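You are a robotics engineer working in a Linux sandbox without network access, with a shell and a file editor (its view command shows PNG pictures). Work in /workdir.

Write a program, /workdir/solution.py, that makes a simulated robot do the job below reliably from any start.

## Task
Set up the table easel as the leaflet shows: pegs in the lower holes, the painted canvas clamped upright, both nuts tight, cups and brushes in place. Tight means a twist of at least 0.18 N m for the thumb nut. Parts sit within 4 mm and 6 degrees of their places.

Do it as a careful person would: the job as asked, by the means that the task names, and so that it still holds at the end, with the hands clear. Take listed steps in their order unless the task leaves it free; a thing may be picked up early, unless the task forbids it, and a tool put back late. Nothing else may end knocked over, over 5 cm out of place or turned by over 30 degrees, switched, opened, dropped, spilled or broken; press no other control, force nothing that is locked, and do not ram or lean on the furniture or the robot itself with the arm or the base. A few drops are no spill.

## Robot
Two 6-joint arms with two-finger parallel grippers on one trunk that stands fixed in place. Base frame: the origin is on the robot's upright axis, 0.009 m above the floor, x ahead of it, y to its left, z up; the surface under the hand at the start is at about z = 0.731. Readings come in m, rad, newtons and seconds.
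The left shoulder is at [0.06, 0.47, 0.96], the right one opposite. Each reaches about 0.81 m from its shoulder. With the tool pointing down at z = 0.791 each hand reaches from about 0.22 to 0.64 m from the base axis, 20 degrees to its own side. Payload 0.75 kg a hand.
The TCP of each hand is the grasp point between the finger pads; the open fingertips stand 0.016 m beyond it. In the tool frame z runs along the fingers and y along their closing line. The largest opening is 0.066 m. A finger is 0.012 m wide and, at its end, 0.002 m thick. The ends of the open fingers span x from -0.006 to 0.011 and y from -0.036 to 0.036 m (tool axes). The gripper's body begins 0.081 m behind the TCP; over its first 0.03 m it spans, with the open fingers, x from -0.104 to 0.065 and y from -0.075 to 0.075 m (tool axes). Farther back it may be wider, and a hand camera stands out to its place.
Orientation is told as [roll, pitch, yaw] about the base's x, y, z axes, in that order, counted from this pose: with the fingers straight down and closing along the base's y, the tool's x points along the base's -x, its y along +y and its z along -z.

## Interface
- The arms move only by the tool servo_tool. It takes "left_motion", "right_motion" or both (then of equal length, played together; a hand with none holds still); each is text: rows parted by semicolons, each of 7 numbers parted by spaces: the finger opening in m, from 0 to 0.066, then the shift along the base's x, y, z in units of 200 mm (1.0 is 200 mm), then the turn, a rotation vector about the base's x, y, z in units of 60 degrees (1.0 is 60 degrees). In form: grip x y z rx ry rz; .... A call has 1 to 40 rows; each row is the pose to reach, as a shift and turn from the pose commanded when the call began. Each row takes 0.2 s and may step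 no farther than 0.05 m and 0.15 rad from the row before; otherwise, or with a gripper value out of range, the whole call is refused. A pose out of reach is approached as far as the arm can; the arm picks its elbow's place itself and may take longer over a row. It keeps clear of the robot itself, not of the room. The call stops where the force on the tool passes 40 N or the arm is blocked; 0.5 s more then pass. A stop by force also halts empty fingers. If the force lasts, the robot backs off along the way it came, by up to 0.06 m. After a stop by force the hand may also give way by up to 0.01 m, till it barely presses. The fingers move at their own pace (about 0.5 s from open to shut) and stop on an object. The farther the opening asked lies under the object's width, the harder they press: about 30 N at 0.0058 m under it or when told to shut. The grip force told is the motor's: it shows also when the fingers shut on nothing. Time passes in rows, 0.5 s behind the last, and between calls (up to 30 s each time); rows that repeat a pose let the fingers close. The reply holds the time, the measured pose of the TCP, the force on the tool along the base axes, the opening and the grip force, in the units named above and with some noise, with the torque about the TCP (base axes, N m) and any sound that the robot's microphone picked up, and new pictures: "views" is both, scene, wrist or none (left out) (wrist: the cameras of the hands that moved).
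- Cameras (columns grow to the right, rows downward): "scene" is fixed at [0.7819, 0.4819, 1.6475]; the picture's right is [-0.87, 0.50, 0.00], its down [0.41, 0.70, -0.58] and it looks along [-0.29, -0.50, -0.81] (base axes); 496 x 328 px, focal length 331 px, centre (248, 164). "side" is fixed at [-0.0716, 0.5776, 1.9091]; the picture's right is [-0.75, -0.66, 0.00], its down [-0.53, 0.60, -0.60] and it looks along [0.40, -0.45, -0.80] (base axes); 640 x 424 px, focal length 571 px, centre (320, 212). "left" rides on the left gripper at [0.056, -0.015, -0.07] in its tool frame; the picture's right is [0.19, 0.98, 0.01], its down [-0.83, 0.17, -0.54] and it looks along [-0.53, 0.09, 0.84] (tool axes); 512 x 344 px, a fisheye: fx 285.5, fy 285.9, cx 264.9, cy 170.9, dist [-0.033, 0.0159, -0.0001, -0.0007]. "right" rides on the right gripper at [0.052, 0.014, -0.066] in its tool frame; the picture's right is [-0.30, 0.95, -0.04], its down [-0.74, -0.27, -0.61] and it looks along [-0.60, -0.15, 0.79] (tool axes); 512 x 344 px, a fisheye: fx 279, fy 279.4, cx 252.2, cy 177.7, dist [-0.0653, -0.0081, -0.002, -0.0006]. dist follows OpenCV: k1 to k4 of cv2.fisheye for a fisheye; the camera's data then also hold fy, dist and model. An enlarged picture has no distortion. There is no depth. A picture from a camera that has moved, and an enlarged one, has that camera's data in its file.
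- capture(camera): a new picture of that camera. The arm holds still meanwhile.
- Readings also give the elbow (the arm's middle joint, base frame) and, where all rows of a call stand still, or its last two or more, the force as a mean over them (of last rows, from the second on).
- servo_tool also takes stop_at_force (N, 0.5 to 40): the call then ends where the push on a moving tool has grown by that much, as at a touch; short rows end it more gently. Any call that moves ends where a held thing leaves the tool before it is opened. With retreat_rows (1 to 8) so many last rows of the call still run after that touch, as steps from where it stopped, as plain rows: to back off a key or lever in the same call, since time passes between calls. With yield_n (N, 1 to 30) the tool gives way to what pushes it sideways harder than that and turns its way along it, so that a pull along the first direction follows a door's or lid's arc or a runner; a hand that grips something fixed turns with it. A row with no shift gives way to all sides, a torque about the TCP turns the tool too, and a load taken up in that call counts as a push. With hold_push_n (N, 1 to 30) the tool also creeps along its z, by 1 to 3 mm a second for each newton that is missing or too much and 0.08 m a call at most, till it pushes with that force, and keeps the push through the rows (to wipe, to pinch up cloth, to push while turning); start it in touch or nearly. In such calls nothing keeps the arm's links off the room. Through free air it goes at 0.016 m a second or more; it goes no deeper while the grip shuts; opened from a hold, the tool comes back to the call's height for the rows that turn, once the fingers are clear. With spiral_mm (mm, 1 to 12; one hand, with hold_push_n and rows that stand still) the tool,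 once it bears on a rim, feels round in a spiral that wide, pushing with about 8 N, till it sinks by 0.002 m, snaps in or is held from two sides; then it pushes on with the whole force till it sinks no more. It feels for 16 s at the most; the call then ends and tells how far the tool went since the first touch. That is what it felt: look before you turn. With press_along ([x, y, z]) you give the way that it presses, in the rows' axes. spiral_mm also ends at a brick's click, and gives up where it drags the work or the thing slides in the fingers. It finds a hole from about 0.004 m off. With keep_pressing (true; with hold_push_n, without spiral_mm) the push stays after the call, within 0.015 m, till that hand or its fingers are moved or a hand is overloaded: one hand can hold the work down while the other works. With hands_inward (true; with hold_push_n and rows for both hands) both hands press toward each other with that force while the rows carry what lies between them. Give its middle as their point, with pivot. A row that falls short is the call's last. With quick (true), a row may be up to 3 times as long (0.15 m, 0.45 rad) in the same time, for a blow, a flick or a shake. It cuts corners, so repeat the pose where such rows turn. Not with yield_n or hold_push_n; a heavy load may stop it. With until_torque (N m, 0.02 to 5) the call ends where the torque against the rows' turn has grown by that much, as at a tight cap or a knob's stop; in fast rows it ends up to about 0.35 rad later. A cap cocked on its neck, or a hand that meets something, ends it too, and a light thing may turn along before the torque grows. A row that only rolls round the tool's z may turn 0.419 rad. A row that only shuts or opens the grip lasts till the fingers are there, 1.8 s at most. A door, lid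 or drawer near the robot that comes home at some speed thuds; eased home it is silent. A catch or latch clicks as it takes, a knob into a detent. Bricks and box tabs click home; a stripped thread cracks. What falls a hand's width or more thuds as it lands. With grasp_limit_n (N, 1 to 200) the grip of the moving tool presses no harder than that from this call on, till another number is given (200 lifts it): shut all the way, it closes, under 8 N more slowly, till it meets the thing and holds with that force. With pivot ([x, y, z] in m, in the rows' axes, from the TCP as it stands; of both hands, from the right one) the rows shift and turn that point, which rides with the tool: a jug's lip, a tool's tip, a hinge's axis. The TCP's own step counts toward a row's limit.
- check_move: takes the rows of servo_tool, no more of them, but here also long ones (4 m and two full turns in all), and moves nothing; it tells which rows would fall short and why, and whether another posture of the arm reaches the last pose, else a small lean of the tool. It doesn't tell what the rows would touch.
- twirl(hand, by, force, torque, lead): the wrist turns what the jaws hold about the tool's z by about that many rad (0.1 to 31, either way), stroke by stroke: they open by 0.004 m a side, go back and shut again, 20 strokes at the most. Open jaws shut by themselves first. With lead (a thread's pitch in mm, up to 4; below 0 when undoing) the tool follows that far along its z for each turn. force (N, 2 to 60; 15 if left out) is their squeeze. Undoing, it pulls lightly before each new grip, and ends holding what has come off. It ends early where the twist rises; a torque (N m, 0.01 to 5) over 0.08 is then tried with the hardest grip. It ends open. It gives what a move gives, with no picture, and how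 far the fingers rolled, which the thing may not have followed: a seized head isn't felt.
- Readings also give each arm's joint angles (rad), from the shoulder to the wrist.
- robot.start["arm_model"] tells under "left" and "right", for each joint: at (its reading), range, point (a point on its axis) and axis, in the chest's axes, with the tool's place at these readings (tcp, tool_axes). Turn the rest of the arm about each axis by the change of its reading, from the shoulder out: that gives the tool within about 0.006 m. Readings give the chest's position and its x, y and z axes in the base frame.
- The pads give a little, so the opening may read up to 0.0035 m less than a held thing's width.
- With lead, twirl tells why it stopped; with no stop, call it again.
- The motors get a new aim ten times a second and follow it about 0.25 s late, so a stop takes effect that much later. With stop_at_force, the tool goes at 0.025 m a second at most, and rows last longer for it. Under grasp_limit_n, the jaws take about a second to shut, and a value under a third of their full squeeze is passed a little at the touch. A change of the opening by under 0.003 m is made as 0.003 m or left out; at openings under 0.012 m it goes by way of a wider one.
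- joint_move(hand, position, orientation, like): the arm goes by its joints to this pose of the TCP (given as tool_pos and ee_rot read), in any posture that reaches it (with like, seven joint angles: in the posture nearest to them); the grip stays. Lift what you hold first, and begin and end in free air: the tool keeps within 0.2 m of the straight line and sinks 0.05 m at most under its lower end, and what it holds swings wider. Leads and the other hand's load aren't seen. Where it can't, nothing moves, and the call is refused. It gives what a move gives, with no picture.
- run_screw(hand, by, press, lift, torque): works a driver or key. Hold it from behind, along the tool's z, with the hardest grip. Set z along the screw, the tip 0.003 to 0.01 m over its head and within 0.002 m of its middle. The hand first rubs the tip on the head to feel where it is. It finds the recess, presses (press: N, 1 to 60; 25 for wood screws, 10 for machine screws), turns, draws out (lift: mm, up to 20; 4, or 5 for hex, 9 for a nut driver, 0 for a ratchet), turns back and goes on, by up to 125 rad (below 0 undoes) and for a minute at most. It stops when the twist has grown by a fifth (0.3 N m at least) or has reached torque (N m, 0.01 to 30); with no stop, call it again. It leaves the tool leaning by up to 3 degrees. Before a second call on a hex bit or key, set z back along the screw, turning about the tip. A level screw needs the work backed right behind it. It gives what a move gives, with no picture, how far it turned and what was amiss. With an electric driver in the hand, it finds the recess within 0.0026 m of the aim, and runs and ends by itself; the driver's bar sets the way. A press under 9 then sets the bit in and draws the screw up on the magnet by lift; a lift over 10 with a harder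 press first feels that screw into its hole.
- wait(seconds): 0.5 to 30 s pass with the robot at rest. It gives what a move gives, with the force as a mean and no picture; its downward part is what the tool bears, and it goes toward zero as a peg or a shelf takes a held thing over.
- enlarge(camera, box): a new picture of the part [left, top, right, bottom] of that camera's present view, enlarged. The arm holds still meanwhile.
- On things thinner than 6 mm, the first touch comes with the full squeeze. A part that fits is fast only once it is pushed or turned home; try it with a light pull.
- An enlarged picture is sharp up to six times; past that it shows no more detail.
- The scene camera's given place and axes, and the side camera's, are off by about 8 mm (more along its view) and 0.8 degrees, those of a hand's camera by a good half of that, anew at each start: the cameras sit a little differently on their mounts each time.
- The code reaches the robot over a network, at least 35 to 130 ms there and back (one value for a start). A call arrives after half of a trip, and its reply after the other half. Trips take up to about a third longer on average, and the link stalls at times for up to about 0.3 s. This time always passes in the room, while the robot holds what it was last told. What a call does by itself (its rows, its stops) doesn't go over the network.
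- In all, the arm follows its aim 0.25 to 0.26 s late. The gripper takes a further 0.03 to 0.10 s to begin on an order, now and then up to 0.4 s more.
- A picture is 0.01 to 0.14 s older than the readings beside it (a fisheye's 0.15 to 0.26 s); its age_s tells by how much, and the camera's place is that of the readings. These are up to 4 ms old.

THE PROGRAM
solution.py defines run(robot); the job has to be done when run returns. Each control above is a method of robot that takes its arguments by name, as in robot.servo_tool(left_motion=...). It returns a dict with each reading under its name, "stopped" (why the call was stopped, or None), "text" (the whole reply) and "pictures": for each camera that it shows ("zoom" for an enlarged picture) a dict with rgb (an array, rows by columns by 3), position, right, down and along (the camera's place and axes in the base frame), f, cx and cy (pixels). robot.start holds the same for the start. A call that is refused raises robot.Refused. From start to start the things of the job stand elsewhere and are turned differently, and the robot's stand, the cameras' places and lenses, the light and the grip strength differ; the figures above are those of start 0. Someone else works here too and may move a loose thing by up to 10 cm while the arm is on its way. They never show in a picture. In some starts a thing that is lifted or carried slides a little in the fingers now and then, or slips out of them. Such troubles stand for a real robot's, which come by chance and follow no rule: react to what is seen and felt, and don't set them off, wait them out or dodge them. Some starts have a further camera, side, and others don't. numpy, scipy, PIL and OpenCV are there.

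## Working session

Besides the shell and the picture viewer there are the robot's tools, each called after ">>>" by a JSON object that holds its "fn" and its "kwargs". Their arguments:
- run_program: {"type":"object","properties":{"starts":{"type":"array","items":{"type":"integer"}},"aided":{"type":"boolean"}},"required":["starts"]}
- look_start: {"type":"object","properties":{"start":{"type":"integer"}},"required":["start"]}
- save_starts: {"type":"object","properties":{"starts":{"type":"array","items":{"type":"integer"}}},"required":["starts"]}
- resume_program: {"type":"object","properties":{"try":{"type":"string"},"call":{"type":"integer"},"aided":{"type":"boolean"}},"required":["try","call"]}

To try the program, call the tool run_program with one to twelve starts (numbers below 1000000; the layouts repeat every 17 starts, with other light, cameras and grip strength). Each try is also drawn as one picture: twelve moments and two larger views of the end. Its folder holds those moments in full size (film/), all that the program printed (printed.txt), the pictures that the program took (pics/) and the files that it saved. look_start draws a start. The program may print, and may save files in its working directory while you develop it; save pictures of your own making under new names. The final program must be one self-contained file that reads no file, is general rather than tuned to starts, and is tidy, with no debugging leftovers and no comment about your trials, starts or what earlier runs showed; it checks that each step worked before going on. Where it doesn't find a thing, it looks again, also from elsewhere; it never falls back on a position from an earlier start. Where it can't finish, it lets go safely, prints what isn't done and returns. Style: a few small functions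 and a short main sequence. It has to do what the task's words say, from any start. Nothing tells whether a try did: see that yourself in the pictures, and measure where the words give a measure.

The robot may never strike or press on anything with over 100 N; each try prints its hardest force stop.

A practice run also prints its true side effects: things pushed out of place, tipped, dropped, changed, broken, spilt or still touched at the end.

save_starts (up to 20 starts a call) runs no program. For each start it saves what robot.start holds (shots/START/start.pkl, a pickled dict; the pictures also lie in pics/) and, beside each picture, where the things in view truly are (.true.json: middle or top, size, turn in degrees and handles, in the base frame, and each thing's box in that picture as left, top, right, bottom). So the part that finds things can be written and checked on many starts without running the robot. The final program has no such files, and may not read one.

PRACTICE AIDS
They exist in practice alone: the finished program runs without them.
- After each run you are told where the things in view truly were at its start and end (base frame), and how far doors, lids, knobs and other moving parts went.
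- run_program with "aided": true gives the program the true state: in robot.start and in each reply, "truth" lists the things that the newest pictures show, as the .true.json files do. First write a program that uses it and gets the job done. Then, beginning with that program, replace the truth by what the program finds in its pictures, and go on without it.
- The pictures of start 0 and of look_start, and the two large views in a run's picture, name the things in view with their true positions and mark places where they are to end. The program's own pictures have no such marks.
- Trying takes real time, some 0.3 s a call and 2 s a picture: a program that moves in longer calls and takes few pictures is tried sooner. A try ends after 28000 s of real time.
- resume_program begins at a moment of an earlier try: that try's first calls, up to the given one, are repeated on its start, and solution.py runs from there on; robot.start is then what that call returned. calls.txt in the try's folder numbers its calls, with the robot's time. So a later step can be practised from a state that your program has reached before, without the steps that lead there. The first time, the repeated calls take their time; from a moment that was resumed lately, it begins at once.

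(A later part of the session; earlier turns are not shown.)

```bash
cd /workdir && cat src/c_arm.py src/d_vision.py
```

```text
# ---------------------------------------------------------------- arms

TOOL_DOWN = np.diag([-1.0, 1.0, -1.0])
UPPER_ARM, FOREARM, HAND = np.array([0.0596, 0.0, 0.3]), 0.3, 0.1997
LOWEST = np.array([-2.6, -1.6, 0.4, -2.95, 0.22, -2.97])
HIGHEST = np.array([2.6, 1.17, 2.9, 2.95, 2.1, 2.97])
STIFFNESS = np.array([60, 265, 227, 78, 60, 20])       # of the joints, in N m per rad
WIDE_OPEN = 0.066
FREE_SIGHT = turn(-Y * 17 * DEG)        # the middle of what a hand camera sees past its fingers


def hinge(axis, angles, place=(0, 0, 0)):
    """Poses at one place, turned about the y (1) or z (2) axis by each of the angles."""
    poses = np.tile(pose(place), np.shape(angles) + (1, 1))
    a, b = (axis + 1) % 3, (axis + 2) % 3
    poses[..., a, a] = poses[..., b, b] = np.cos(angles)
    poses[..., b, a] = np.sin(angles)
    poses[..., a, b] = -np.sin(angles)
    return poses


def links(joints, shoulder):
    """Poses of the forearm, the wrist's two links and the tool."""
    q = np.moveaxis(np.asarray(joints), -1, 0)
    forearm = hinge(2, q[0], shoulder) @ hinge(1, q[1]) @ hinge(1, q[2], UPPER_ARM)
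    fork = forearm @ hinge(2, q[3], Z * FOREARM)
    wrist = fork @ hinge(1, q[4])
    return forearm, fork, wrist, wrist @ hinge(2, q[5], Z * HAND)


def joints_for(tools, shoulder):
    """Joints that give these tool poses, with the elbow up and the wrist bent forward."""
    wrist = tools[..., :3, 3] - HAND * tools[..., :3, 2] - shoulder
    upper, crank = norm(UPPER_ARM), np.arctan2(UPPER_ARM[0], UPPER_ARM[2])
    bend = np.arccos(np.clip((norm(wrist) ** 2 - upper ** 2 - FOREARM ** 2) / (2 * upper * FOREARM), -1, 1))
    waist = np.arctan2(wrist[..., 1], wrist[..., 0])
    lean = (np.arctan2(norm(wrist[..., :2]), wrist[..., 2]) - crank
            - np.arctan2(FOREARM * np.sin(bend), upper + FOREARM * np.cos(bend)))
    rest = hinge(1, -lean - bend - crank) @ hinge(2, -waist) @ tools
    return np.stack([waist, lean, bend + crank, np.arctan2(rest[..., 1, 2], rest[..., 0, 2]),
                     np.arccos(np.clip(rest[..., 2, 2], -1, 1)),
                     np.arctan2(rest[..., 2, 1], -rest[..., 2, 0])], -1)


def leeway(joints):
    """How far (rad) the joint nearest to a limit is from it."""
    return np.minimum(joints - LOWEST, HIGHEST - joints).min(-1)


def mechanics(joints):
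    """The tool's twist for a turn of each joint, and gravity's torque (N m) on each."""
    forearm, fork, _, tool = links(joints + np.vstack([np.zeros(6), np.eye(6) * 1e-5]), np.zeros(3))
    height = 0.9 * forearm[:, 2, 3] + 0.95 * fork[:, 2, 3] + 0.35 * tool[:, 2, 3]
    spin = (tool[1:, :3, :3] @ tool[0, :3, :3].T)[:, (2, 0, 1), (1, 2, 0)]
    return np.c_[tool[1:, :3, 3] - tool[0, :3, 3], spin].T / 1e-5, 9.81 * (height[1:] - height[0]) / 1e-5


class Lag:
    """How far each motor's aim lies from its joint, through sag and friction. It is learnt as the arm moves."""

    def __init__(self):
        # mrad for each joint: sag by load, friction, friction by load, and a rest that drifts
        self.values = np.ravel([(0, 2.5, 2.5, 15, 9, 0), (2.5, 7, 2.5, 3.5, 3, 3), (0, 1, 0.8, 0, 0, 0), [0] * 6]) / 1000
        self.doubt = np.diag(np.ravel([(0, 0.5, 0.8, 6, 6, 0), (1, 3, 2, 1, 1, 1), (0, 0.3, 0.6, 0, 0, 0), [1] * 6]) ** 2) / 1e6

    def terms(self, joints, way):
        load = mechanics(joints)[1]
        return np.hstack([np.diag(term) for term in (load, way, way * abs(load), np.ones(6))])

    def __call__(self, joints, way):
        return self.terms(joints, way) @ self.values

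    def learn(self, joints, way, seen, moved):
        """Take in the lag seen after the joints have moved by so much through free air."""
        scatter = np.linalg.solve(mechanics(joints)[0], np.diag(np.repeat([0.0008, 0.002], 3)))
        noise = scatter @ scatter.T + np.diag(np.where(moved * way > 0.003, 0.001, 0.03) ** 2)
        self.doubt[18:, 18:] += np.eye(6) * 1e-6 * min(norm(moved), 1)
        terms = self.terms(joints, way)
        gain = np.linalg.solve(terms @ self.doubt @ terms.T + noise, terms @ self.doubt).T
        self.values += gain @ np.clip(seen - terms @ self.values, -0.015, 0.015)
        self.doubt -= gain @ terms @ self.doubt


class Arm:
    """One arm. Its joints and poses are the true ones: the readings, corrected by calibrate()."""

    def __init__(self, robot, name, reply):
        self.robot, self.name, self.reply = robot, name, reply
        self.side = 1 if name == "left" else -1
        self.told_shoulder = np.add(robot.start["chest position"], robot.start["arm_model"][name]["point"][1])
        self.lens = View(robot.start["pictures"][name])
        self.told_mount = inverse(self.told_tool()) @ self.lens.pose
        self.correct(np.zeros(15))
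        self.lag, self.way, self.push = Lag(), np.zeros(6), np.zeros(6)
        self.aim, self.sure = self.told_joints(), False
        self.opening, self.casts = WIDE_OPEN, []

    def correct(self, errors):
        """Take over the offsets of the joints (6), the shoulder (3) and the camera (6)."""
        self.offsets = errors[:6]
        self.shoulder = self.told_shoulder + errors[6:9]
        self.mount = nudged(self.told_mount, errors[9:])

    def reading(self, what):
        return np.array(self.reply[f"{self.name}_{what}"])

    def told_tool(self):
        return pose(self.reading("tool_pos"), Rotation.from_euler("xyz", self.reading("ee_rot")).as_matrix() @ TOOL_DOWN)

    def told_joints(self):
        return joints_for(self.told_tool(), self.told_shoulder)

    @property
    def joints(self):
        return self.told_joints() + self.offsets

    @property
    def pose(self):
        return self.tool_at(self.joints)

    def tool_at(self, joints):
        return links(joints, self.shoulder)[-1]

    def camera_for(self, told_joints):
        return self.tool_at(told_joints + self.offsets) @ self.mount

    def solve(self, tools):
        return joints_for(np.asarray(tools), self.shoulder)

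    def send(self, aims, **options):
        """Play motor aims as rows. Tells whether they ran to their end."""
        tools = links(np.array([self.aim, *aims]), self.told_shoulder)[-1]
        rows = [np.r_[self.opening, twist_to(tools[0], tool) / np.repeat([0.2, np.pi / 3], 3)] for tool in tools[1:]]
        text = "; ".join(" ".join(f"{value:.6f}" for value in row) for row in rows)
        self.reply.update(self.robot.servo_tool(**{f"{self.name}_motion": text}, **options))
        self.aim = aims[-1]
        ended = not self.reply["stopped"] and norm(tools[-1][:3, 3] - self.reading("tool_pos")) < 0.06
        if not ended:
            self.way, self.push = np.zeros((2, 6))
            self.aim, self.sure = self.aim_for(self.joints), False
        return ended

    def hop(self, aim):
        """Set the motors' aims outright. This scatters less than rows do, but is for small steps in free air."""
        tool = links(aim, self.told_shoulder)[-1]
        self.reply.update(self.robot.joint_move(
            hand=self.name, position=tool[:3, 3].tolist(), like=self.reading("joint angles").tolist(),
            orientation=roll_pitch_yaw(tool[:3, :3] @ TOOL_DOWN)))
        self.aim, self.sure = aim, True

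    def aim_for(self, joints):
        return joints - self.offsets + self.lag(joints, self.way) + self.push @ mechanics(joints)[0] / STIFFNESS

    def bear(self, force, point):
        """From the next move on, push with this force at this point."""
        self.push = np.r_[force, np.cross(point - self.pose[:3, 3], force)]

    def relax(self):
        """Stop pressing on whatever the hand touches."""
        self.way, self.push = np.zeros((2, 6))
        self.send(self.in_rows(self.aim, [self.aim_for(self.joints)], 0.02))

    def aims_along(self, path):
        """Motor aims that lead the joints along a path in spite of sag and friction."""
        held, aims = self.joints, []
        for joints in path:
            moves = abs(joints - held) > 0.0012
            self.way = np.where(moves, np.sign(joints - held), self.way)
            held = np.where(moves, joints, held)
            aims.append(self.aim_for(joints))
        return aims

    def in_rows(self, start, goals, step):
        """Joint values from start through the goals, no farther apart than step (m) at the tool."""
        rows = []
        for goal in goals:
            tools = self.tool_at(np.linspace(start, goal, 21))
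            shift = norm(np.diff(tools[:, :3, 3], axis=0)).max()
            swing = np.sqrt((np.diff(tools[:, :3, :3], axis=0) ** 2).sum((1, 2)).max() / 2)
            count = int(20 * max(shift / step, swing / min(3.2 * step + 0.04, 0.145))) + 1
            rows += list(np.linspace(start, goal, count + 1)[1:])
            start = goal
        return rows

    def follow(self, path, step=0.04, rows=20, **options):
        """Move through a list of joint values."""
        if not self.sure:
            self.hop(self.aim_for(self.joints))
        aims = self.aims_along(self.in_rows(self.joints, path, step))
        aims = self.in_rows(self.aim, aims, 0.049)
        return all(self.send(aims[first:first + rows], **options) for first in range(0, len(aims), rows))

    def learn(self, before):
        self.lag.learn(self.joints, self.way, self.aim - self.told_joints(), self.joints - before)

    def travel(self, path, step=0.04):
        """Move through free air, slowing down at the end."""
        before, goal = [self.joints, *path][-2:]
        near = [goal + (before - goal) * min(rest / abs(before - goal).max(), 1) for rest in (0.05, 0.012)]
        done = self.follow([*path[:-1], *near, goal], step)
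        if done:
            self.learn(before)
        return done

    def line(self, goal, step=0.01):
        """Joint values along a straight way from the tool's present pose."""
        start = self.pose
        twist = twist_to(start, goal)
        count = int(max(norm(twist[:3]), 0.2 * norm(twist[3:])) / step) + 1
        return self.solve([nudged(start, twist * (k + 1) / count) for k in range(count)])

    def slide(self, goal, step=0.01):
        return self.follow(self.line(goal), step)

    def settle(self, goal, direction, tip, within, tries=8):
        """Come up to the goal along a direction until a point of the tool is that near to its line."""
        joints = self.solve(goal)
        back = self.solve(shifted(goal, -direction * 0.004)) - joints
        back += np.sign(back) * np.maximum(0.006 - abs(back), 0)
        for _ in range(tries):
            miss = carry(self.pose, tip) - carry(goal, tip)
            if norm(np.cross(miss, direction)) < within and abs(miss @ direction) < 2 * MM:
                return True
            self.follow([joints + back])
            before, self.way = self.joints, -np.sign(back)
            self.hop(self.aim_for(joints))
            self.learn(before)
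        return False

    def grip(self, opening, **options):
        self.opening = opening
        self.send([self.aim] * 2, **options)

    def picture(self, box=None):
        """A picture from the hand camera, or an enlarged part of one, with the camera's true pose."""
        self.reply.update(self.robot.wait(seconds=0.5))
        if box is None:
            view = View(self.robot.capture(camera=self.name)["pictures"][self.name])
        else:
            view = View(self.robot.enlarge(camera=self.name, box=[int(v) for v in box])["pictures"]["zoom"])
        view.arm, view.opening = self, float(self.reading("width"))
        view.told_joints = joints_for(view.pose @ inverse(self.told_mount), self.told_shoulder)
        view.pose = self.camera_for(view.told_joints)
        mask_fingers(view, self.mount)
        return view


# ---------------------------------------------------------------- seeing

ON_TABLE = [0.005, 0.005, 1e-5, 1e-5, 1e-5, 0.03]
FINGER_SECTIONS = [(16, -6.5, 9.5, 0, 1.5), (-26, -22, 21, 2.5, 20), (-36, -27, 30, 3.5, 24), (-48, -28, 29, 4.5, 26),
                   (-66, -22, 22, 6, 27)]       # z, least and greatest x, least and greatest y from the pad


def mask_fingers(view, mount):
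    """Mark the hand's own fingers and the picture's dark rim as showing nothing."""
    tool = view.pose @ inverse(mount)
    for side in (1, -1):
        rings = [np.array([(x, side * (y + view.opening / 2 / MM), z + 1.5) for x in (x0 - 1.5, x1 + 1.5) for y in (y0 - 1.5, y1 + 1.5)])
                 for z, x0, x1, y0, y1 in FINGER_SECTIONS]
        for near, far in zip(rings, rings[1:]):
            pixels = view.pixels(carry(tool, np.linspace(near, far, 6).reshape(-1, 3) * MM))
            cv2.fillConvexPoly(view.free, cv2.convexHull(np.clip(pixels, -3e4, 3e4).astype(np.int32)), 0)
    view.free[:3] = view.free[-3:] = view.free[:, :3] = view.free[:, -3:] = 0
    if view.dist is not None:
        off = norm(np.dstack(np.meshgrid(*map(np.arange, view.size))) - view.centre)
        view.free[off > 0.88 * view.focus[0]] = 0


def seen_edges(view, shape, at, covers=()):
    """The shape's edge points that a view shows, in the shape's frame: point, tangent, dark side, weight."""
    eye = view.pose[:3, 3]
    edges = shape.outline(carry(inverse(at), eye))
    world = carry(at, edges[0])
    keep = view.shows(view.pixels(world))
    for cover, where, grow in [(shape, at, -0.3 * MM), *((s, p, 1.5 * MM) for s, p in covers)]:
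        keep[keep] = ~cover.hides(carry(inverse(where), eye), carry(inverse(where), world[keep]), grow)
    return [column[keep] for column in edges]


def match_edges(view, shape, at, reach, covers):
    """For each edge point the nearest strong edge across it: point, pixel, normal, weight, clearness, px per m."""
    point, tangent, dark, weight = seen_edges(view, shape, at, covers)
    pixel = view.pixels(carry(at, point))
    along = unit(view.pixels(carry(at, point + tangent * 1e-4)) - pixel)
    normal = along[:, ::-1] * (-1, 1)
    darker = np.sign(((view.pixels(carry(at, point + dark * 1e-4)) - pixel) * normal).sum(1))
    scale = view.focus[0] / np.median(norm(carry(at, point) - view.pose[:3, 3])) if len(point) else 1.0
    span = max(reach * scale, 3.0)
    step = span / 10
    across = np.arange(-11, 12) * step
    line = pixel[:, None] + across[:, None] * normal[:, None]
    image = view.blurred(0.7 * step)
    tones = sum(sample(image, line + k * max(1.5, step) * along[:, None]) for k in (-1, 0, 1)) / 3
    slope = (tones[:, 2:] - tones[:, :-2]) / (2 * min(step, 1)) / (tones.mean((1, 2), keepdims=True) + 12)
    strength = norm(slope) * np.where(darker[:, None] * slope.sum(2) > 0, 0.1, 1)
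    peak = np.zeros(strength.shape, bool)
    peak[:, 1:-1] = (strength[:, 1:-1] >= strength[:, :-2]) & (strength[:, 1:-1] >= strength[:, 2:])
    best = np.clip((np.sqrt(strength) * peak * np.exp(-(across[1:-1] / span) ** 2)).argmax(1), 1, 19)
    each = np.arange(len(best))
    before, top, after = strength[each, best - 1], strength[each, best], strength[each, best + 1]
    offset = across[best + 1] + step * np.clip((before - after) / (2 * (before - 2 * top + after) - 1e-9), -1, 1)
    clear = np.minimum(top / 0.05, 1) ** 2 * peak[each, best]
    return point, pixel + offset[:, None] * normal, normal, weight, clear, scale


class Fit:
    """A shape's pose fitted to the edges in some views, and how well they bear it out.

    spread gives how far it may lie from the guess (3 shifts, 3 turns) in the axes of frame.
    With a slack of 1 each camera may shift as far as its place is in doubt."""

    def __init__(self, views, shape, guess, spread, frame=None, covers=(), reach=8 * MM, slack=1e-6):
        self.frame, self.blunt = squared(guess if frame is None else frame), shape.blunt
        in_frame = squared(inverse(self.frame) @ guess)
        prior = np.linalg.inv(block_diag(np.diag(spread) ** 2, *(slack * view.doubt for view in views)))
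        self.values, self.pose = np.zeros(len(prior)), guess
        for span in reach * np.array([1, 1, 0.7, 0.5, 0.35, 0.25, 0.15]):
            matches = [match_edges(view, shape, self.seen_by(view, k), span, covers) for k, view in enumerate(views)]
            for _ in range(3):
                parts = [self.errors(view, k, matches[k], span) for k, view in enumerate(views)]
                miss, slope, weight, close = map(np.concatenate, zip(*parts))
                knowledge = slope.T @ (slope * weight[:, None])
                self.values -= np.linalg.solve(knowledge + prior, slope.T @ (weight * miss) + prior @ self.values)
                self.pose = self.frame @ nudged(np.eye(4), self.values[:6]) @ in_frame
        self.knowledge, self.count = knowledge[:6, :6], len(close)
        self.support = close.sum() / (self.count + 8)
        shares = np.concatenate([match[3] for match in matches])
        self.merit = close @ shares / (shares.sum() + 2)        # like support, but short edges count as much as long ones

    def seen_by(self, view, index):
        return shifted(self.pose, view.pose[:3, :3] @ self.values[6 + 3 * index:9 + 3 * index])

    def errors(self, view, index, match, span):
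        point, pixel, normal, weight, clear, scale = match
        world = carry(self.seen_by(view, index), point)
        here = view.pixels(world + np.vstack([np.zeros(3), np.eye(3) * 1e-5])[:, None])
        miss = ((here[0] - pixel) * normal).sum(1)
        by_shift = ((here[1:] - here[0]) * normal).sum(2).T / 1e-5
        slope = np.zeros((len(point), len(self.values)))
        slope[:, :3] = by_shift @ self.frame[:3, :3]
        slope[:, 3:6] = np.cross(carry(inverse(self.frame), world), slope[:, :3])
        slope[:, 6 + 3 * index:9 + 3 * index] = by_shift @ view.pose[:3, :3]
        noise = max(0.3 * span * scale, 0.5)
        close = (abs(miss) < max(0.8, self.blunt * scale)) * np.minimum(3 * clear, 1)
        return miss, slope, weight * clear / (1 + (miss / noise) ** 2) ** 2 / (2 * noise) ** 2, close


def chroma(tones):
    """Colours apart from their brightness: how much redder than green, and how much greener than blue."""
    return -np.diff(np.log(tones + 12))


def likeness(colour, tint):
    """From 0 to 1: how far colours depart from the mat's in the way that the tint does."""
    along, across = colour @ tint, colour @ (tint[1], -tint[0])
    return np.clip((along - 0.6 * abs(across)) / np.dot(tint, tint), 0, 1)


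def storey(points):
    return np.round(points[:, 2] / 0.007) * 0.007


class Grid:
    """A level raster over the table on which the evidence of several views is gathered."""

    def __init__(self, views, low, high, step):
        self.views, self.step, self.levels = views, step, {}
        self.places = np.stack(np.meshgrid(*(np.arange(a, b, step) for a, b in zip(low, high)), indexing="ij"), -1)

    def evidence(self, height):
        """At a height: level edges (cosine and sine of twice their normal's angle), plumb edges and colour."""
        if height not in self.levels:
            points = np.insert(self.places, 2, height, 2)
            total = np.zeros(points.shape[:2] + (6,), np.float32)
            for view in self.views:
                cells = 8 * np.argwhere(view.shows(view.pixels(points[::8, ::8])))
                if len(cells):
                    area = tuple(slice(max(a - 8, 0), b + 8) for a, b in zip(cells.min(0), cells.max(0)))
                    total[area] += self.from_above(view, points[area])
            self.levels[height] = total[..., :5] / (total[..., 5:] + 0.3)
        return self.levels[height]

    def from_above(self, view, points):
        pixels, sight = view.pixels(points), points - view.pose[:3, 3]
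        shown = cv2.erode(view.shows(pixels).astype(np.uint8), np.ones((3, 3)))
        scale = view.focus[0] / np.median(norm(sight))
        flat = cv2.GaussianBlur(sample(view.blurred(0.5 * self.step * scale), pixels), (0, 0), 0.7)
        slope = (cv2.Sobel(flat, -1, 0, 1) + 1j * cv2.Sobel(flat, -1, 1, 0)) / (8 * flat.mean(2, keepdims=True) + 100)
        square = (slope ** 2).sum(2)
        edge = square / (abs(square) + 0.05 ** 2)
        plumb = -(edge * np.exp(-2j * np.arctan2(sight[..., 1], sight[..., 0]))).real
        return np.dstack([edge.real, edge.imag, plumb, chroma(flat) - view.cast, shown]) * shown[..., None]

    def mean_round(self, terms, yaw):
        """For each place the mean of some fields over spots round it. A term is (field, spots, weights)."""
        total = 0
        for field, spots, weights in terms:
            cells = np.round(spots[:, :2] @ turn(-Z * yaw)[:2, :2] / self.step).astype(int)
            kernel = np.zeros(2 * abs(cells).max(0) + 1, np.float32)
            np.add.at(kernel, tuple((cells + abs(cells).max(0)).T), weights(yaw))
            total = total + cv2.filter2D(np.float32(field), -1, kernel, borderType=cv2.BORDER_CONSTANT)
        return total / sum(len(spots) for _, spots, _ in terms)

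    def edge_terms(self, shape, floor):
        point, tangent = shape.outline(Z * 9)[:2]
        level = (abs(tangent[:, 2]) < 0.3) & ~shape.hides(Z * 9, point)
        plumb = shape.rows[abs(shape.rows[:, 5]) > 0.99, :3]
        if len(plumb) > 4 * level.sum():
            field = np.mean([self.evidence(floor + height)[..., 2] for height in np.unique(storey(plumb))[3::4]], 0)
            return [(field, plumb, lambda yaw: 1)]
        terms = []
        for height in np.unique(storey(point[level])):
            here = level & (storey(point) == height)
            angle = np.arctan2(tangent[here, 1], tangent[here, 0])
            if here.sum() > 0.15 * level.sum():
                terms += [(self.evidence(floor + height)[..., k], point[here], lambda yaw, a=angle, f=wave: -2 * f(2 * (a + yaw)))
                          for k, wave in enumerate((np.cos, np.sin))]
        return terms

    def match(self, shape, floor, yaws):
        """For each place how well the evidence bears out that the shape stands there, and at which yaw."""
        edges, spots = self.edge_terms(shape, floor), shape.spots
        colours = [(likeness(self.evidence(floor + height)[..., 3:], shape.tint), spots[storey(spots) == height], lambda yaw: 1)
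                   for height in np.unique(storey(spots))]
        best, best_yaw = np.zeros((2,) + self.places.shape[:2])
        for yaw in yaws:
            score = (self.mean_round(edges, yaw) + 0.1) * (self.mean_round(colours, yaw) if colours else 1)
            best, best_yaw = np.maximum(best, score), np.where(score > best, yaw, best_yaw)
        return best, best_yaw

    def peaks(self, scores, count, apart):
        """The cells of the highest scores that lie apart."""
        scores, found = scores.copy(), []
        for _ in range(count):
            found.append(np.unravel_index(scores.argmax(), scores.shape))
            scores[norm(self.places - self.places[found[-1]]) < apart] = -9
        return found


def search_base(view, middle, span, yaws):
    """The best fit of the base in one view, whose camera need not be calibrated yet."""
    grid = Grid([view], middle[:2] - span - 0.17, middle[:2] + span + 0.17, 3.5 * MM)
    near = abs(grid.places - middle[:2]).max(2) < span
    guesses = []
    for floor in middle[2] + np.array([-0.024, -0.012, 0, 0.012, 0.024]):
        scores, best_yaws = grid.match(BASE, floor, yaws)
        cell = grid.peaks(scores * near, 1, 0)[0]
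        guesses.append((scores[cell], flat_pose(*grid.places[cell], floor, best_yaws[cell])))
    guesses = [guess for _, guess in sorted(guesses, key=lambda g: -g[0])[:2]]
    if np.ptp(yaws) > np.pi:
        guesses += [guess @ flat_pose(0, 0, 0, np.pi) for guess in guesses]
    fits = [Fit([view], BASE, guess, [0.02] * 3 + [0.06] * 3, reach=9 * MM) for guess in guesses]
    fits = [Fit([view], BASE, fit.pose, [0.02] * 3 + [0.06] * 3, reach=5 * MM) for fit in fits]
    return max(fits, key=lambda fit: fit.support)


def search_mat(views, floor):
    grid = Grid(views, (0.1, -0.7), (0.85, 0.7), 4 * MM)
    scores, yaws = grid.match(MAT, floor, np.arange(-20, 20, 0.5) * DEG)
    fits = [Fit(views, MAT, flat_pose(*grid.places[cell], floor, yaws[cell]), ON_TABLE) for cell in grid.peaks(scores, 6, 0.015)]
    return max(fits, key=lambda fit: fit.merit)


def calibrate(arms, sightings, base):
    """Fit both arms' errors and the base's pose to (view, base seen from its camera, knowledge)."""
    expected = np.r_[[0.02] * 3, [0.035] * 3, [0.008] * 3, [0.004] * 3, [0.008] * 3]
    scatter = np.diag(np.repeat([0.15 * MM, 0.0008], 3) ** 2)
    weights = [np.linalg.cholesky(np.linalg.inv(np.linalg.inv(knowledge + np.eye(6)) + scatter)).T
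               for _, _, knowledge in sightings]

    def misses(values):
        for arm, errors in zip(arms, values[6:].reshape(2, 15)):
            arm.correct(errors * expected)
        where = nudged(base, values[:6] * 0.01)
        seen = [weight @ twist_to(np.eye(4), inverse(where) @ view.arm.camera_for(view.told_joints) @ from_camera)
                for (view, from_camera, _), weight in zip(sightings, weights)]
        return np.r_[np.ravel(seen), values[6:], where[:2, 2] / 0.002]

    values = least_squares(misses, np.zeros(36), loss="soft_l1", f_scale=2.0).x
    misses(values)
    return nudged(base, values[:6] * 0.01)
```

```bash
cd /workdir && cat src/e_plan.py src/ee_grips.py
```

```text
# ---------------------------------------------------------------- keeping clear

class Thing:
    """Something in the room. It goes along with its holder: a hand, or the part it is fitted to."""

    def __init__(self, name, shape, at):
        self.name, self.shape, self.holder, self.local = name, shape, None, at
        self.seat, self.fitted, self.failures = None, False, 0

    @property
    def pose(self):
        return self.holder.pose @ self.local if self.holder else self.local

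    @pose.setter
    def pose(self, at):
        self.local = inverse(self.holder.pose) @ at if self.holder else at

    def pass_to(self, holder):
        at, self.holder = self.pose, holder
        self.pose = at

    def way_out(self):
        """The shift that lifts it clear of where it rests."""
        return carry(self.seat.pose, self.seat.hover) - self.pose[:3, 3] if self.seat else Z * 0.04

    def corners(self, margin=0.006):
        signs = np.array([(x, y, z) for x in (-1, 1) for y in (-1, 1) for z in (-1, 1)])
        points = np.vstack([carry(middle, signs * half) for middle, half in self.shape.boxes])
        return carry(self.pose, np.where(signs < 0, points.min(0) - margin, points.max(0) + margin))


def beads(*strings):
    """Spheres (x, y, z, radius) strung between pairs of spheres given in mm."""
    spheres = []
    for first, last in strings:
        count = int(norm(np.subtract(last, first)[:3]) / (first[3] + last[3]) * 2.2) + 2
        spheres.append(np.linspace(first, last, count if first != last else 1))
    return np.vstack(spheres) * MM


FOREARM_BEADS = beads(((0, 0, 0, 45), (0, 0, 170, 30)))
FORK_BEADS = beads(((0, 0, -95, 42), (0, 0, -55, 46)), ((0, 0, 0, 40),) * 2)
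WRIST_BEADS = beads(((0, 0, 28, 40), (0, 0, 55, 40)))
PALM_BEADS = beads(((-22, 0, -113, 23), (-2, 0, -113, 23)), ((-9, -67, -86, 14), (-9, 67, -86, 14)),
                   ((9, -67, -86, 14), (9, 67, -86, 14)), ((-30, 0, -93, 11),) * 2, ((22, -15, -94, 11), (22, 15, -94, 11)),
                   ((-73, -12, -121, 16), (-73, 12, -121, 16)), ((-96, -13, -110, 16), (-96, 13, -110, 16)))
FINGER_BEADS = beads(((-4, 1.5, 13.5, 2.8), (-16, 11, -28, 10)), ((7, 1.5, 13.5, 2.8), (16, 11, -28, 10)),
                     ((1.5, 1.5, 13.5, 2.8),) * 2, ((-16, 15, -42, 14), (18, 15, -42, 14)), ((-10, 16, -62, 15), (10, 16, -62, 15)))


def hand_beads(arm, opening):
    finger = FINGER_BEADS + (0, opening / 2, 0, 0)
    camera = np.r_[arm.told_mount[:3, 3] - Z * 14 * MM, 13 * MM]
    return np.vstack([PALM_BEADS, camera, finger, finger * (1, -1, 1, 1)])


def shape_beads(shape):
    """Spheres that fill a shape."""
    spheres = []
    for middle, half in shape.boxes:
        radius = max(half.min(), 4 * MM)
        spans = [np.linspace(-1, 1, int(np.ceil(h / radius))) * max(h - radius, 0) for h in half]
        centres = carry(middle, np.stack(np.meshgrid(*spans), -1).reshape(-1, 3))
        spheres.append(np.c_[centres, np.full(len(centres), 1.3 * radius)])
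    return np.vstack(spheres)


def placed(spheres, poses):
    centres = spheres[:, :3] @ np.swapaxes(poses[..., :3, :3], -1, -2) + poses[..., None, :3, 3]
    return np.concatenate([centres, np.broadcast_to(spheres[:, 3:], centres.shape[:-1] + (1,))], -1)


def arm_beads(arm, joints, hand):
    return np.concatenate([placed(spheres, poses) for spheres, poses in
                           zip((FOREARM_BEADS, FORK_BEADS, WRIST_BEADS, hand), links(joints, arm.shoulder))], -2)


class Obstacles:
    """Boxes and spheres to keep clear of."""

    def __init__(self, things, spheres=np.zeros((0, 4))):
        boxes = [(thing.pose @ middle, half) for thing in things for middle, half in thing.shape.boxes]
        self.frames = np.array([inverse(middle)[:3] for middle, _ in boxes], np.float32)
        self.halves = np.array([half for _, half in boxes], np.float32)
        self.spheres = spheres

    def gap(self, spheres):
        """The least distance to any obstacle, for each set of spheres."""
        if spheres.size > 200000 and len(spheres) > 1:
            return np.concatenate([self.gap(some) for some in np.array_split(spheres, 2)])
        flat = spheres.reshape(-1, 4).astype(np.float32)
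        centres, squares = flat[:, :3].T.copy(), np.ones(len(flat), np.float32)
        for frame, half in zip(self.frames, self.halves):
            beyond = np.maximum(abs(frame[:, :3] @ centres + frame[:, 3:]) - half[:, None], 0)
            squares = np.minimum(squares, (beyond * beyond).sum(0))
        nearest = np.sqrt(squares)
        if len(self.spheres):
            nearest = np.minimum(nearest, (cdist(flat[:, :3], self.spheres[:, :3]) - self.spheres[:, 3]).min(1))
        return (nearest - flat[:, 3]).reshape(spheres.shape[:-1]).min(-1)


def route(arm, goal, obstacles, hand, chance, margin=0.02):
    """A short list of joint values by which the arm gets to the goal without touching anything."""
    start = arm.joints
    ends = np.array([start, goal])
    end_gaps, end_tools = obstacles.gap(arm_beads(arm, ends, hand)), arm.tool_at(ends)[:, :3, 3]

    def free_share(a, b):
        joints = np.linspace(a, b, int(abs(b - a).max() / 0.03) + 2)
        away = norm(arm.tool_at(joints)[:, None, :3, 3] - end_tools)
        needed = np.minimum(margin, (end_gaps - 0.002 + 0.12 * away).min(1))
        return np.cumprod(obstacles.gap(arm_beads(arm, joints, hand)) >= needed).mean()

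    def grow(tree, guess):
        for path in (tree[0], min(tree, key=lambda path: norm(path[-1] - guess))):
            share = free_share(path[-1], guess)
            if share == 1:
                tree.append(path + [guess])
                return True
        if share * norm(guess - path[-1]) > 0.2:
            tree.append(path + [path[-1] + 0.7 * share * (guess - path[-1])])
        return False

    def shortened(path):
        onward = next((k for k in range(len(path) - 1, 1, -1) if free_share(path[0], path[k]) == 1), 1)
        return [path[onward]] + shortened(path[onward:]) if path[1:] else []

    if free_share(start, goal) == 1:
        return [goal]
    trees = [[start]], [[goal]]
    for attempt in range(1500):
        spread = 0.15 + attempt / 700
        guess = start + (goal - start) * chance.uniform(-0.1, 1.1) + spread * chance.normal(size=6) * (0.6, 0.6, 0.6, 1, 1, 1)
        guess = np.clip(guess - (0, 0.8 * spread, 0, 0, 0, 0), LOWEST, HIGHEST)
        if grow(trees[0], guess) & grow(trees[1], guess):
            return shortened(trees[0][-1] + trees[1][-1][-2::-1])
    return None


def facing(direction, hint):
    """Axes whose z is the direction and whose x is as near to the hint as it can be."""
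    z = unit(direction)
    y = unit(np.cross(z, hint))
    return np.stack([np.cross(y, z), y, z], -1)


def sighting_pose(arm, eye, target, spin=0.0):
    """The tool's pose at which its camera stands at the eye and sees the target past the fingers."""
    tool = hinge(2, spin)
    tool[..., :3, :3] = facing(np.subtract(target, eye), (-1, 0, -0.2)) @ tool[..., :3, :3] @ FREE_SIGHT.T
    tool[..., :3, 3] = eye - tool[..., :3, :3] @ arm.mount[:3, 3]
    return tool


def box_around(view, points, least=90):
    """The square of a picture that holds these points."""
    pixels = np.clip(view.pixels(points), 0, view.size)
    side = np.clip(np.ptp(pixels, axis=0).max() + 12, least, view.size.min())
    corner = np.clip((pixels.min(0) + pixels.max(0) - side) / 2, 0, view.size - side)
    return np.r_[corner, corner + side]


# ---------------------------------------------------------------- choosing grips

PAD = np.array([1.5, 0, 13]) * MM       # where the fingers bear on a thing, in the tool's frame
STAND_OFF = pose(-Z * 0.03)
ROOM, RELEASE = 0.013, 0.008            # how much wider than a thing the fingers open to take it, and to let it go


class Grip:
    """A way to hold a part: the tool's pose in the part's frame, the width held and how awkward it is."""

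    def __init__(self, tool, width, cost):
        self.tool, self.width, self.cost = tool, width, cost
        self.opening = min(width + ROOM, WIDE_OPEN)


def pinches(point, across, width, cost=0.0, deep=0.0, slant_cost=0.0, step=12):
    """Grips from all round on one spot of a part (mm). Slant is the tool's angle to the part's z."""
    grips = []
    for slant in np.arange(-180, 180, step) * DEG:
        along = turn(across * slant) @ (-Z if across[2] == 0 else X)
        for side in (across, -across):
            axes = np.stack([np.cross(side, along), side, along], 1)
            tool = pose(np.array(point) * MM - axes @ (PAD - Z * deep * MM), axes)
            grips.append(Grip(tool, width * MM, cost + slant_cost * abs(slant)))
    return grips


def rail_grips(end, width, height):
    """The less the fingers slant, the deeper they can reach without meeting the mat."""
    grips = [grip for x in (-end, -56, -30, 0, 30, 56, end) for grip in pinches((x, 0, height), Y, width, abs(x) / 220)]
    for grip in grips:
        slant = min(abs(grip.tool[0, 2]), 0.58)
        grip.tool, grip.cost = grip.tool @ pose(Z * (3.2 - 5.5 * slant) * MM), grip.cost + 0.5 * slant
    return grips


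def brush_grips(height):
    return [grip for z in (35, height - 46, height - 21) for grip in pinches((0, 0, z), Y, 12, z / 150, 4)]


GRIPS = {
    "upright": [grip for z in (70, 115, 160) for across, width in ((X, 17.8), (Y, 13.8))
                for grip in pinches((0, 0, z), across, width, z / 150, 8)],
    "cross rail": rail_grips(78, 28, 9),
    "ledge": rail_grips(78, 48, 9),
    "clamp": rail_grips(78, 44.8, 11),
    "head rail": rail_grips(70, 21.8, 8.7),
    "peg": [grip for z, cost in ((27, 0), (30, 0.4), (33, 1.2)) for grip in pinches((0, 0, z), Y, 14, cost, 2, 0.6, 6)],
    "canvas": [grip for x, z in ((-62, 88), (-36, 88), (0, 88), (36, 88), (62, 88), (-62, 50), (62, 50), (-62, 12), (62, 12))
               for grip in pinches((x, 0, z), Y, 12, abs(x) / 300, 4, step=10)],
    "nut": [grip for z, cost in ((10, 0), (12, 0.7)) for grip in pinches((0, 0, z), Y, 26.2, cost, 0, 0.3, 6)],
    "cup": pinches((0, 0, 27), Y, 33.6, deep=3, slant_cost=0.3),
    "yellow brush": brush_grips(101),
    "green brush": brush_grips(111),
    "blue brush": brush_grips(121),
}
RAILS = ("cross rail", "ledge", "clamp", "head rail")
SMALL = ("peg", "nut", "cup")           # too small to be passed from hand to hand
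LOOKS_ALIKE = {"upright": 2, "cross rail": 2, "head rail": 2, "ledge": 1, "clamp": 1, "canvas": 1}


def spins(name):
    """The turns about a part's z that leave it as it was."""
    count = LOOKS_ALIKE.get(name, 36)
    return hinge(2, np.arange(count) * 2 * np.pi / count)


def padded(hand):
    """The hand with some room round it, the more the farther from the fingertips."""
    return hand + np.outer(np.clip(0.06 * (PAD[2] - hand[:, 2]), 0, 0.005), (0, 0, 0, 1))


@functools.cache
def usable_grips(arm, name):
    part = Obstacles([Thing(name, SHAPES[name], np.eye(4))])
    return [grip for grip in GRIPS[name] if part.gap(placed(padded(hand_beads(arm, grip.opening)), grip.tool)) > 2 * MM]


def strain(arm, tools, obstacles, opening):
    """How awkward each series of tool poses (last axis) is: infinite if out of reach or too near to something."""
    joints = arm.solve(tools)
    spare = leeway(joints).min(-1)
    fine = (spare > 0.005) & (abs(np.diff(joints, axis=-2)).max((-1, -2)) < 1.2)
    gap = obstacles.gap(arm_beads(arm, joints[fine], padded(hand_beads(arm, opening)))).min(-1, initial=1)
    costs = np.full(spare.shape, np.inf)
    costs[fine] = 0.08 / (spare[fine] + 0.025) + np.interp(gap / MM, (-1, 1, 3, 12), (3.5, 0.6, 0.25, 0.05), left=np.inf)
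    return costs


def best_poses(arm, grips, choices, extra, leave, room, obstacles):
    """For each grip the least cost of holding the part at one of its choices of pose, and that pose.

    leave holds the shifts by which the part comes or goes."""
    at = choices @ np.array([grip.tool for grip in grips])[:, None]
    series = np.stack([at @ STAND_OFF, at] + [pose(shift) @ at for shift in leave], 2)
    costs = strain(arm, series, obstacles, max(grip.width for grip in grips) + room) + extra
    best = costs.argmin(1)
    return costs.min(1), np.broadcast_to(choices, at.shape)[np.arange(len(grips)), best]


def pick_costs(arm, grips, part, obstacles):
    """A bar or plate that lies too far off may be taken askew: it comes round as the fingers close."""
    skews = [(0, 0)] + [(lean, 0) for lean in (-3, 3, -6, 6) if part.name in LOOKS_ALIKE]
    skews = np.array(skews + [(0, yaw) for yaw in (-10, 10, -19, 19, -28, 28) if part.name in RAILS]) * DEG
    choices = np.array([[nudged(at, np.r_[0, 0, 0, (at @ grip.tool)[:3, 0] * lean + Z * yaw], carry(at @ grip.tool, PAD))
                         for at in part.pose @ spins(part.name) for lean, yaw in skews] for grip in grips[:None if skews.any() else 1]])
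    outmost = np.array([[abs(carry(grip.tool, PAD)[0]) > 0.065] for grip in grips])
    extra = np.resize(abs(skews) @ (2, 1), choices.shape[1]) * (15 + 30 * outmost)
    return best_poses(arm, grips, choices, extra, [part.way_out()], ROOM, obstacles)


def place_costs(arm, grips, seat, obstacles):
    leave = [seat.pose[:3, :3] @ seat.hover * share for share in (0.5, 1)]
    choices = np.array([seat.pose @ pose(axes=turn(X * lean)) @ spin for spin in spins(seat.name) for lean in seat.leans])
    return best_poses(arm, grips, choices[None], np.resize(3 * np.abs(seat.leans), len(choices)), leave, RELEASE, obstacles)


def meeting_poses(bench, part):
    """Poses for a part between both hands: over the table, with room all round."""
    poses, spheres = np.tile(np.eye(4), (6000, 1, 1)), shape_beads(part.shape)
    poses[:, :3, :3] = Rotation.random(len(poses), bench.chance).as_matrix()
    places = bench.chance.uniform((0.35, -0.1, 0.2), (0.42, 0.1, 0.42), (len(poses), 3)) + Z * bench.floor
    poses[:, :3, 3] = places - poses[:, :3, :3] @ spheres[:, :3].mean(0)
    return poses[bench.round_about(part).gap(placed(spheres[::3], poses)) > 0.06][:1000]


def meetings(arms, grips, poses, obstacles):
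    """The pairs of grips with which both hands can hold a part in one of these poses: both indices, cost and pose."""
    costs, hands = [], []
    for arm, own in zip(arms, grips):
        tools = poses @ np.array([grip.tool for grip in own])[:, None]
        joints = arm.solve(tools)
        spare = np.minimum(leeway(joints), 1.9 - abs(joints[..., 3]))
        fine = (spare > 0.2) & (tools[..., 2, 2] < 0.3)
        fine[fine] = obstacles.gap(arm_beads(arm, joints[fine], PALM_BEADS[::4])) > 0.04
        costs.append(np.where(fine, 0.1 / abs(spare), np.inf).astype(np.float32))
        hands.append([placed(np.vstack([padded(hand_beads(arm, grip.opening)), WRIST_BEADS - (0, 0, HAND, 0)]), grip.tool)
                      for grip in own])
    pairs, right_hands = [], np.array(hands[1])
    for i, left_hand in enumerate(hands[0]):
        both = costs[0][i] + costs[1]
        near = np.flatnonzero(np.isfinite(both.min(1)))
        pairs += [(i, len(hands[0]) + j, both[j].min() + 0.015 / gap, poses[both[j].argmin()])
                  for j, gap in zip(near, Obstacles([], left_hand).gap(right_hands[near])) if gap > 0.012]
    return pairs


class Plan:
    """For every grip of either hand, what it costs to get the part from there to its seat, and the next move.

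    A move is a place, or the index of the other hand's grip, with the part's pose there."""

    def __init__(self, bench, part, seat):
        self.arms, self.obstacles = bench.arms, bench.round_about(part)
        self.grips = [list(usable_grips(arm, part.name)) for arm in self.arms]
        for arm, own in zip(self.arms, self.grips):
            if part.holder is arm:
                own.append(Grip(inverse(part.local), float(arm.reading("width")), np.inf))
        self.holds = [(arm, grip) for arm, own in zip(self.arms, self.grips) for grip in own]
        self.awkward = np.array([grip.cost for _, grip in self.holds])
        if part.holder in self.arms:
            start = np.where(np.isinf(self.awkward), 0, np.inf)
        else:
            start, self.picks = self.for_all(pick_costs, part)
            start += self.awkward
        self.rest, self.moves = np.full(len(start), np.inf), {}
        self.add_place(seat, 0)
        onward = self.rest + self.awkward
        for stand in bench.stands(part):
            if (start + self.rest).min() > 2.5 + onward.min():
                self.add_place(stand, stand.risk + (self.for_all(pick_costs, stand)[0] + onward).min())
        if (start + self.rest).min() > 3.5 and part.name not in SMALL:
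            self.add_handovers(meeting_poses(bench, part))
        self.first = (start + self.rest).argmin()
        self.cost = (start + self.rest).min()

    def for_all(self, costs_of, thing):
        each = [costs_of(arm, own, thing, self.obstacles) for arm, own in zip(self.arms, self.grips)]
        return [np.concatenate(column) for column in zip(*each)]

    def offer(self, hold, cost, move):
        if cost < self.rest[hold]:
            self.rest[hold], self.moves[hold] = cost, move

    def add_place(self, place, then):
        if np.isfinite(then):
            for hold, (cost, at) in enumerate(zip(*self.for_all(place_costs, place))):
                self.offer(hold, cost + then, (place, at))

    def add_handovers(self, poses):
        for left, right, cost, at in meetings(self.arms, self.grips, poses, self.obstacles) * 2:
            for giver, taker in ((left, right), (right, left)):
                self.offer(giver, 2 + cost + self.awkward[taker] + self.rest[taker], (taker, at))
```

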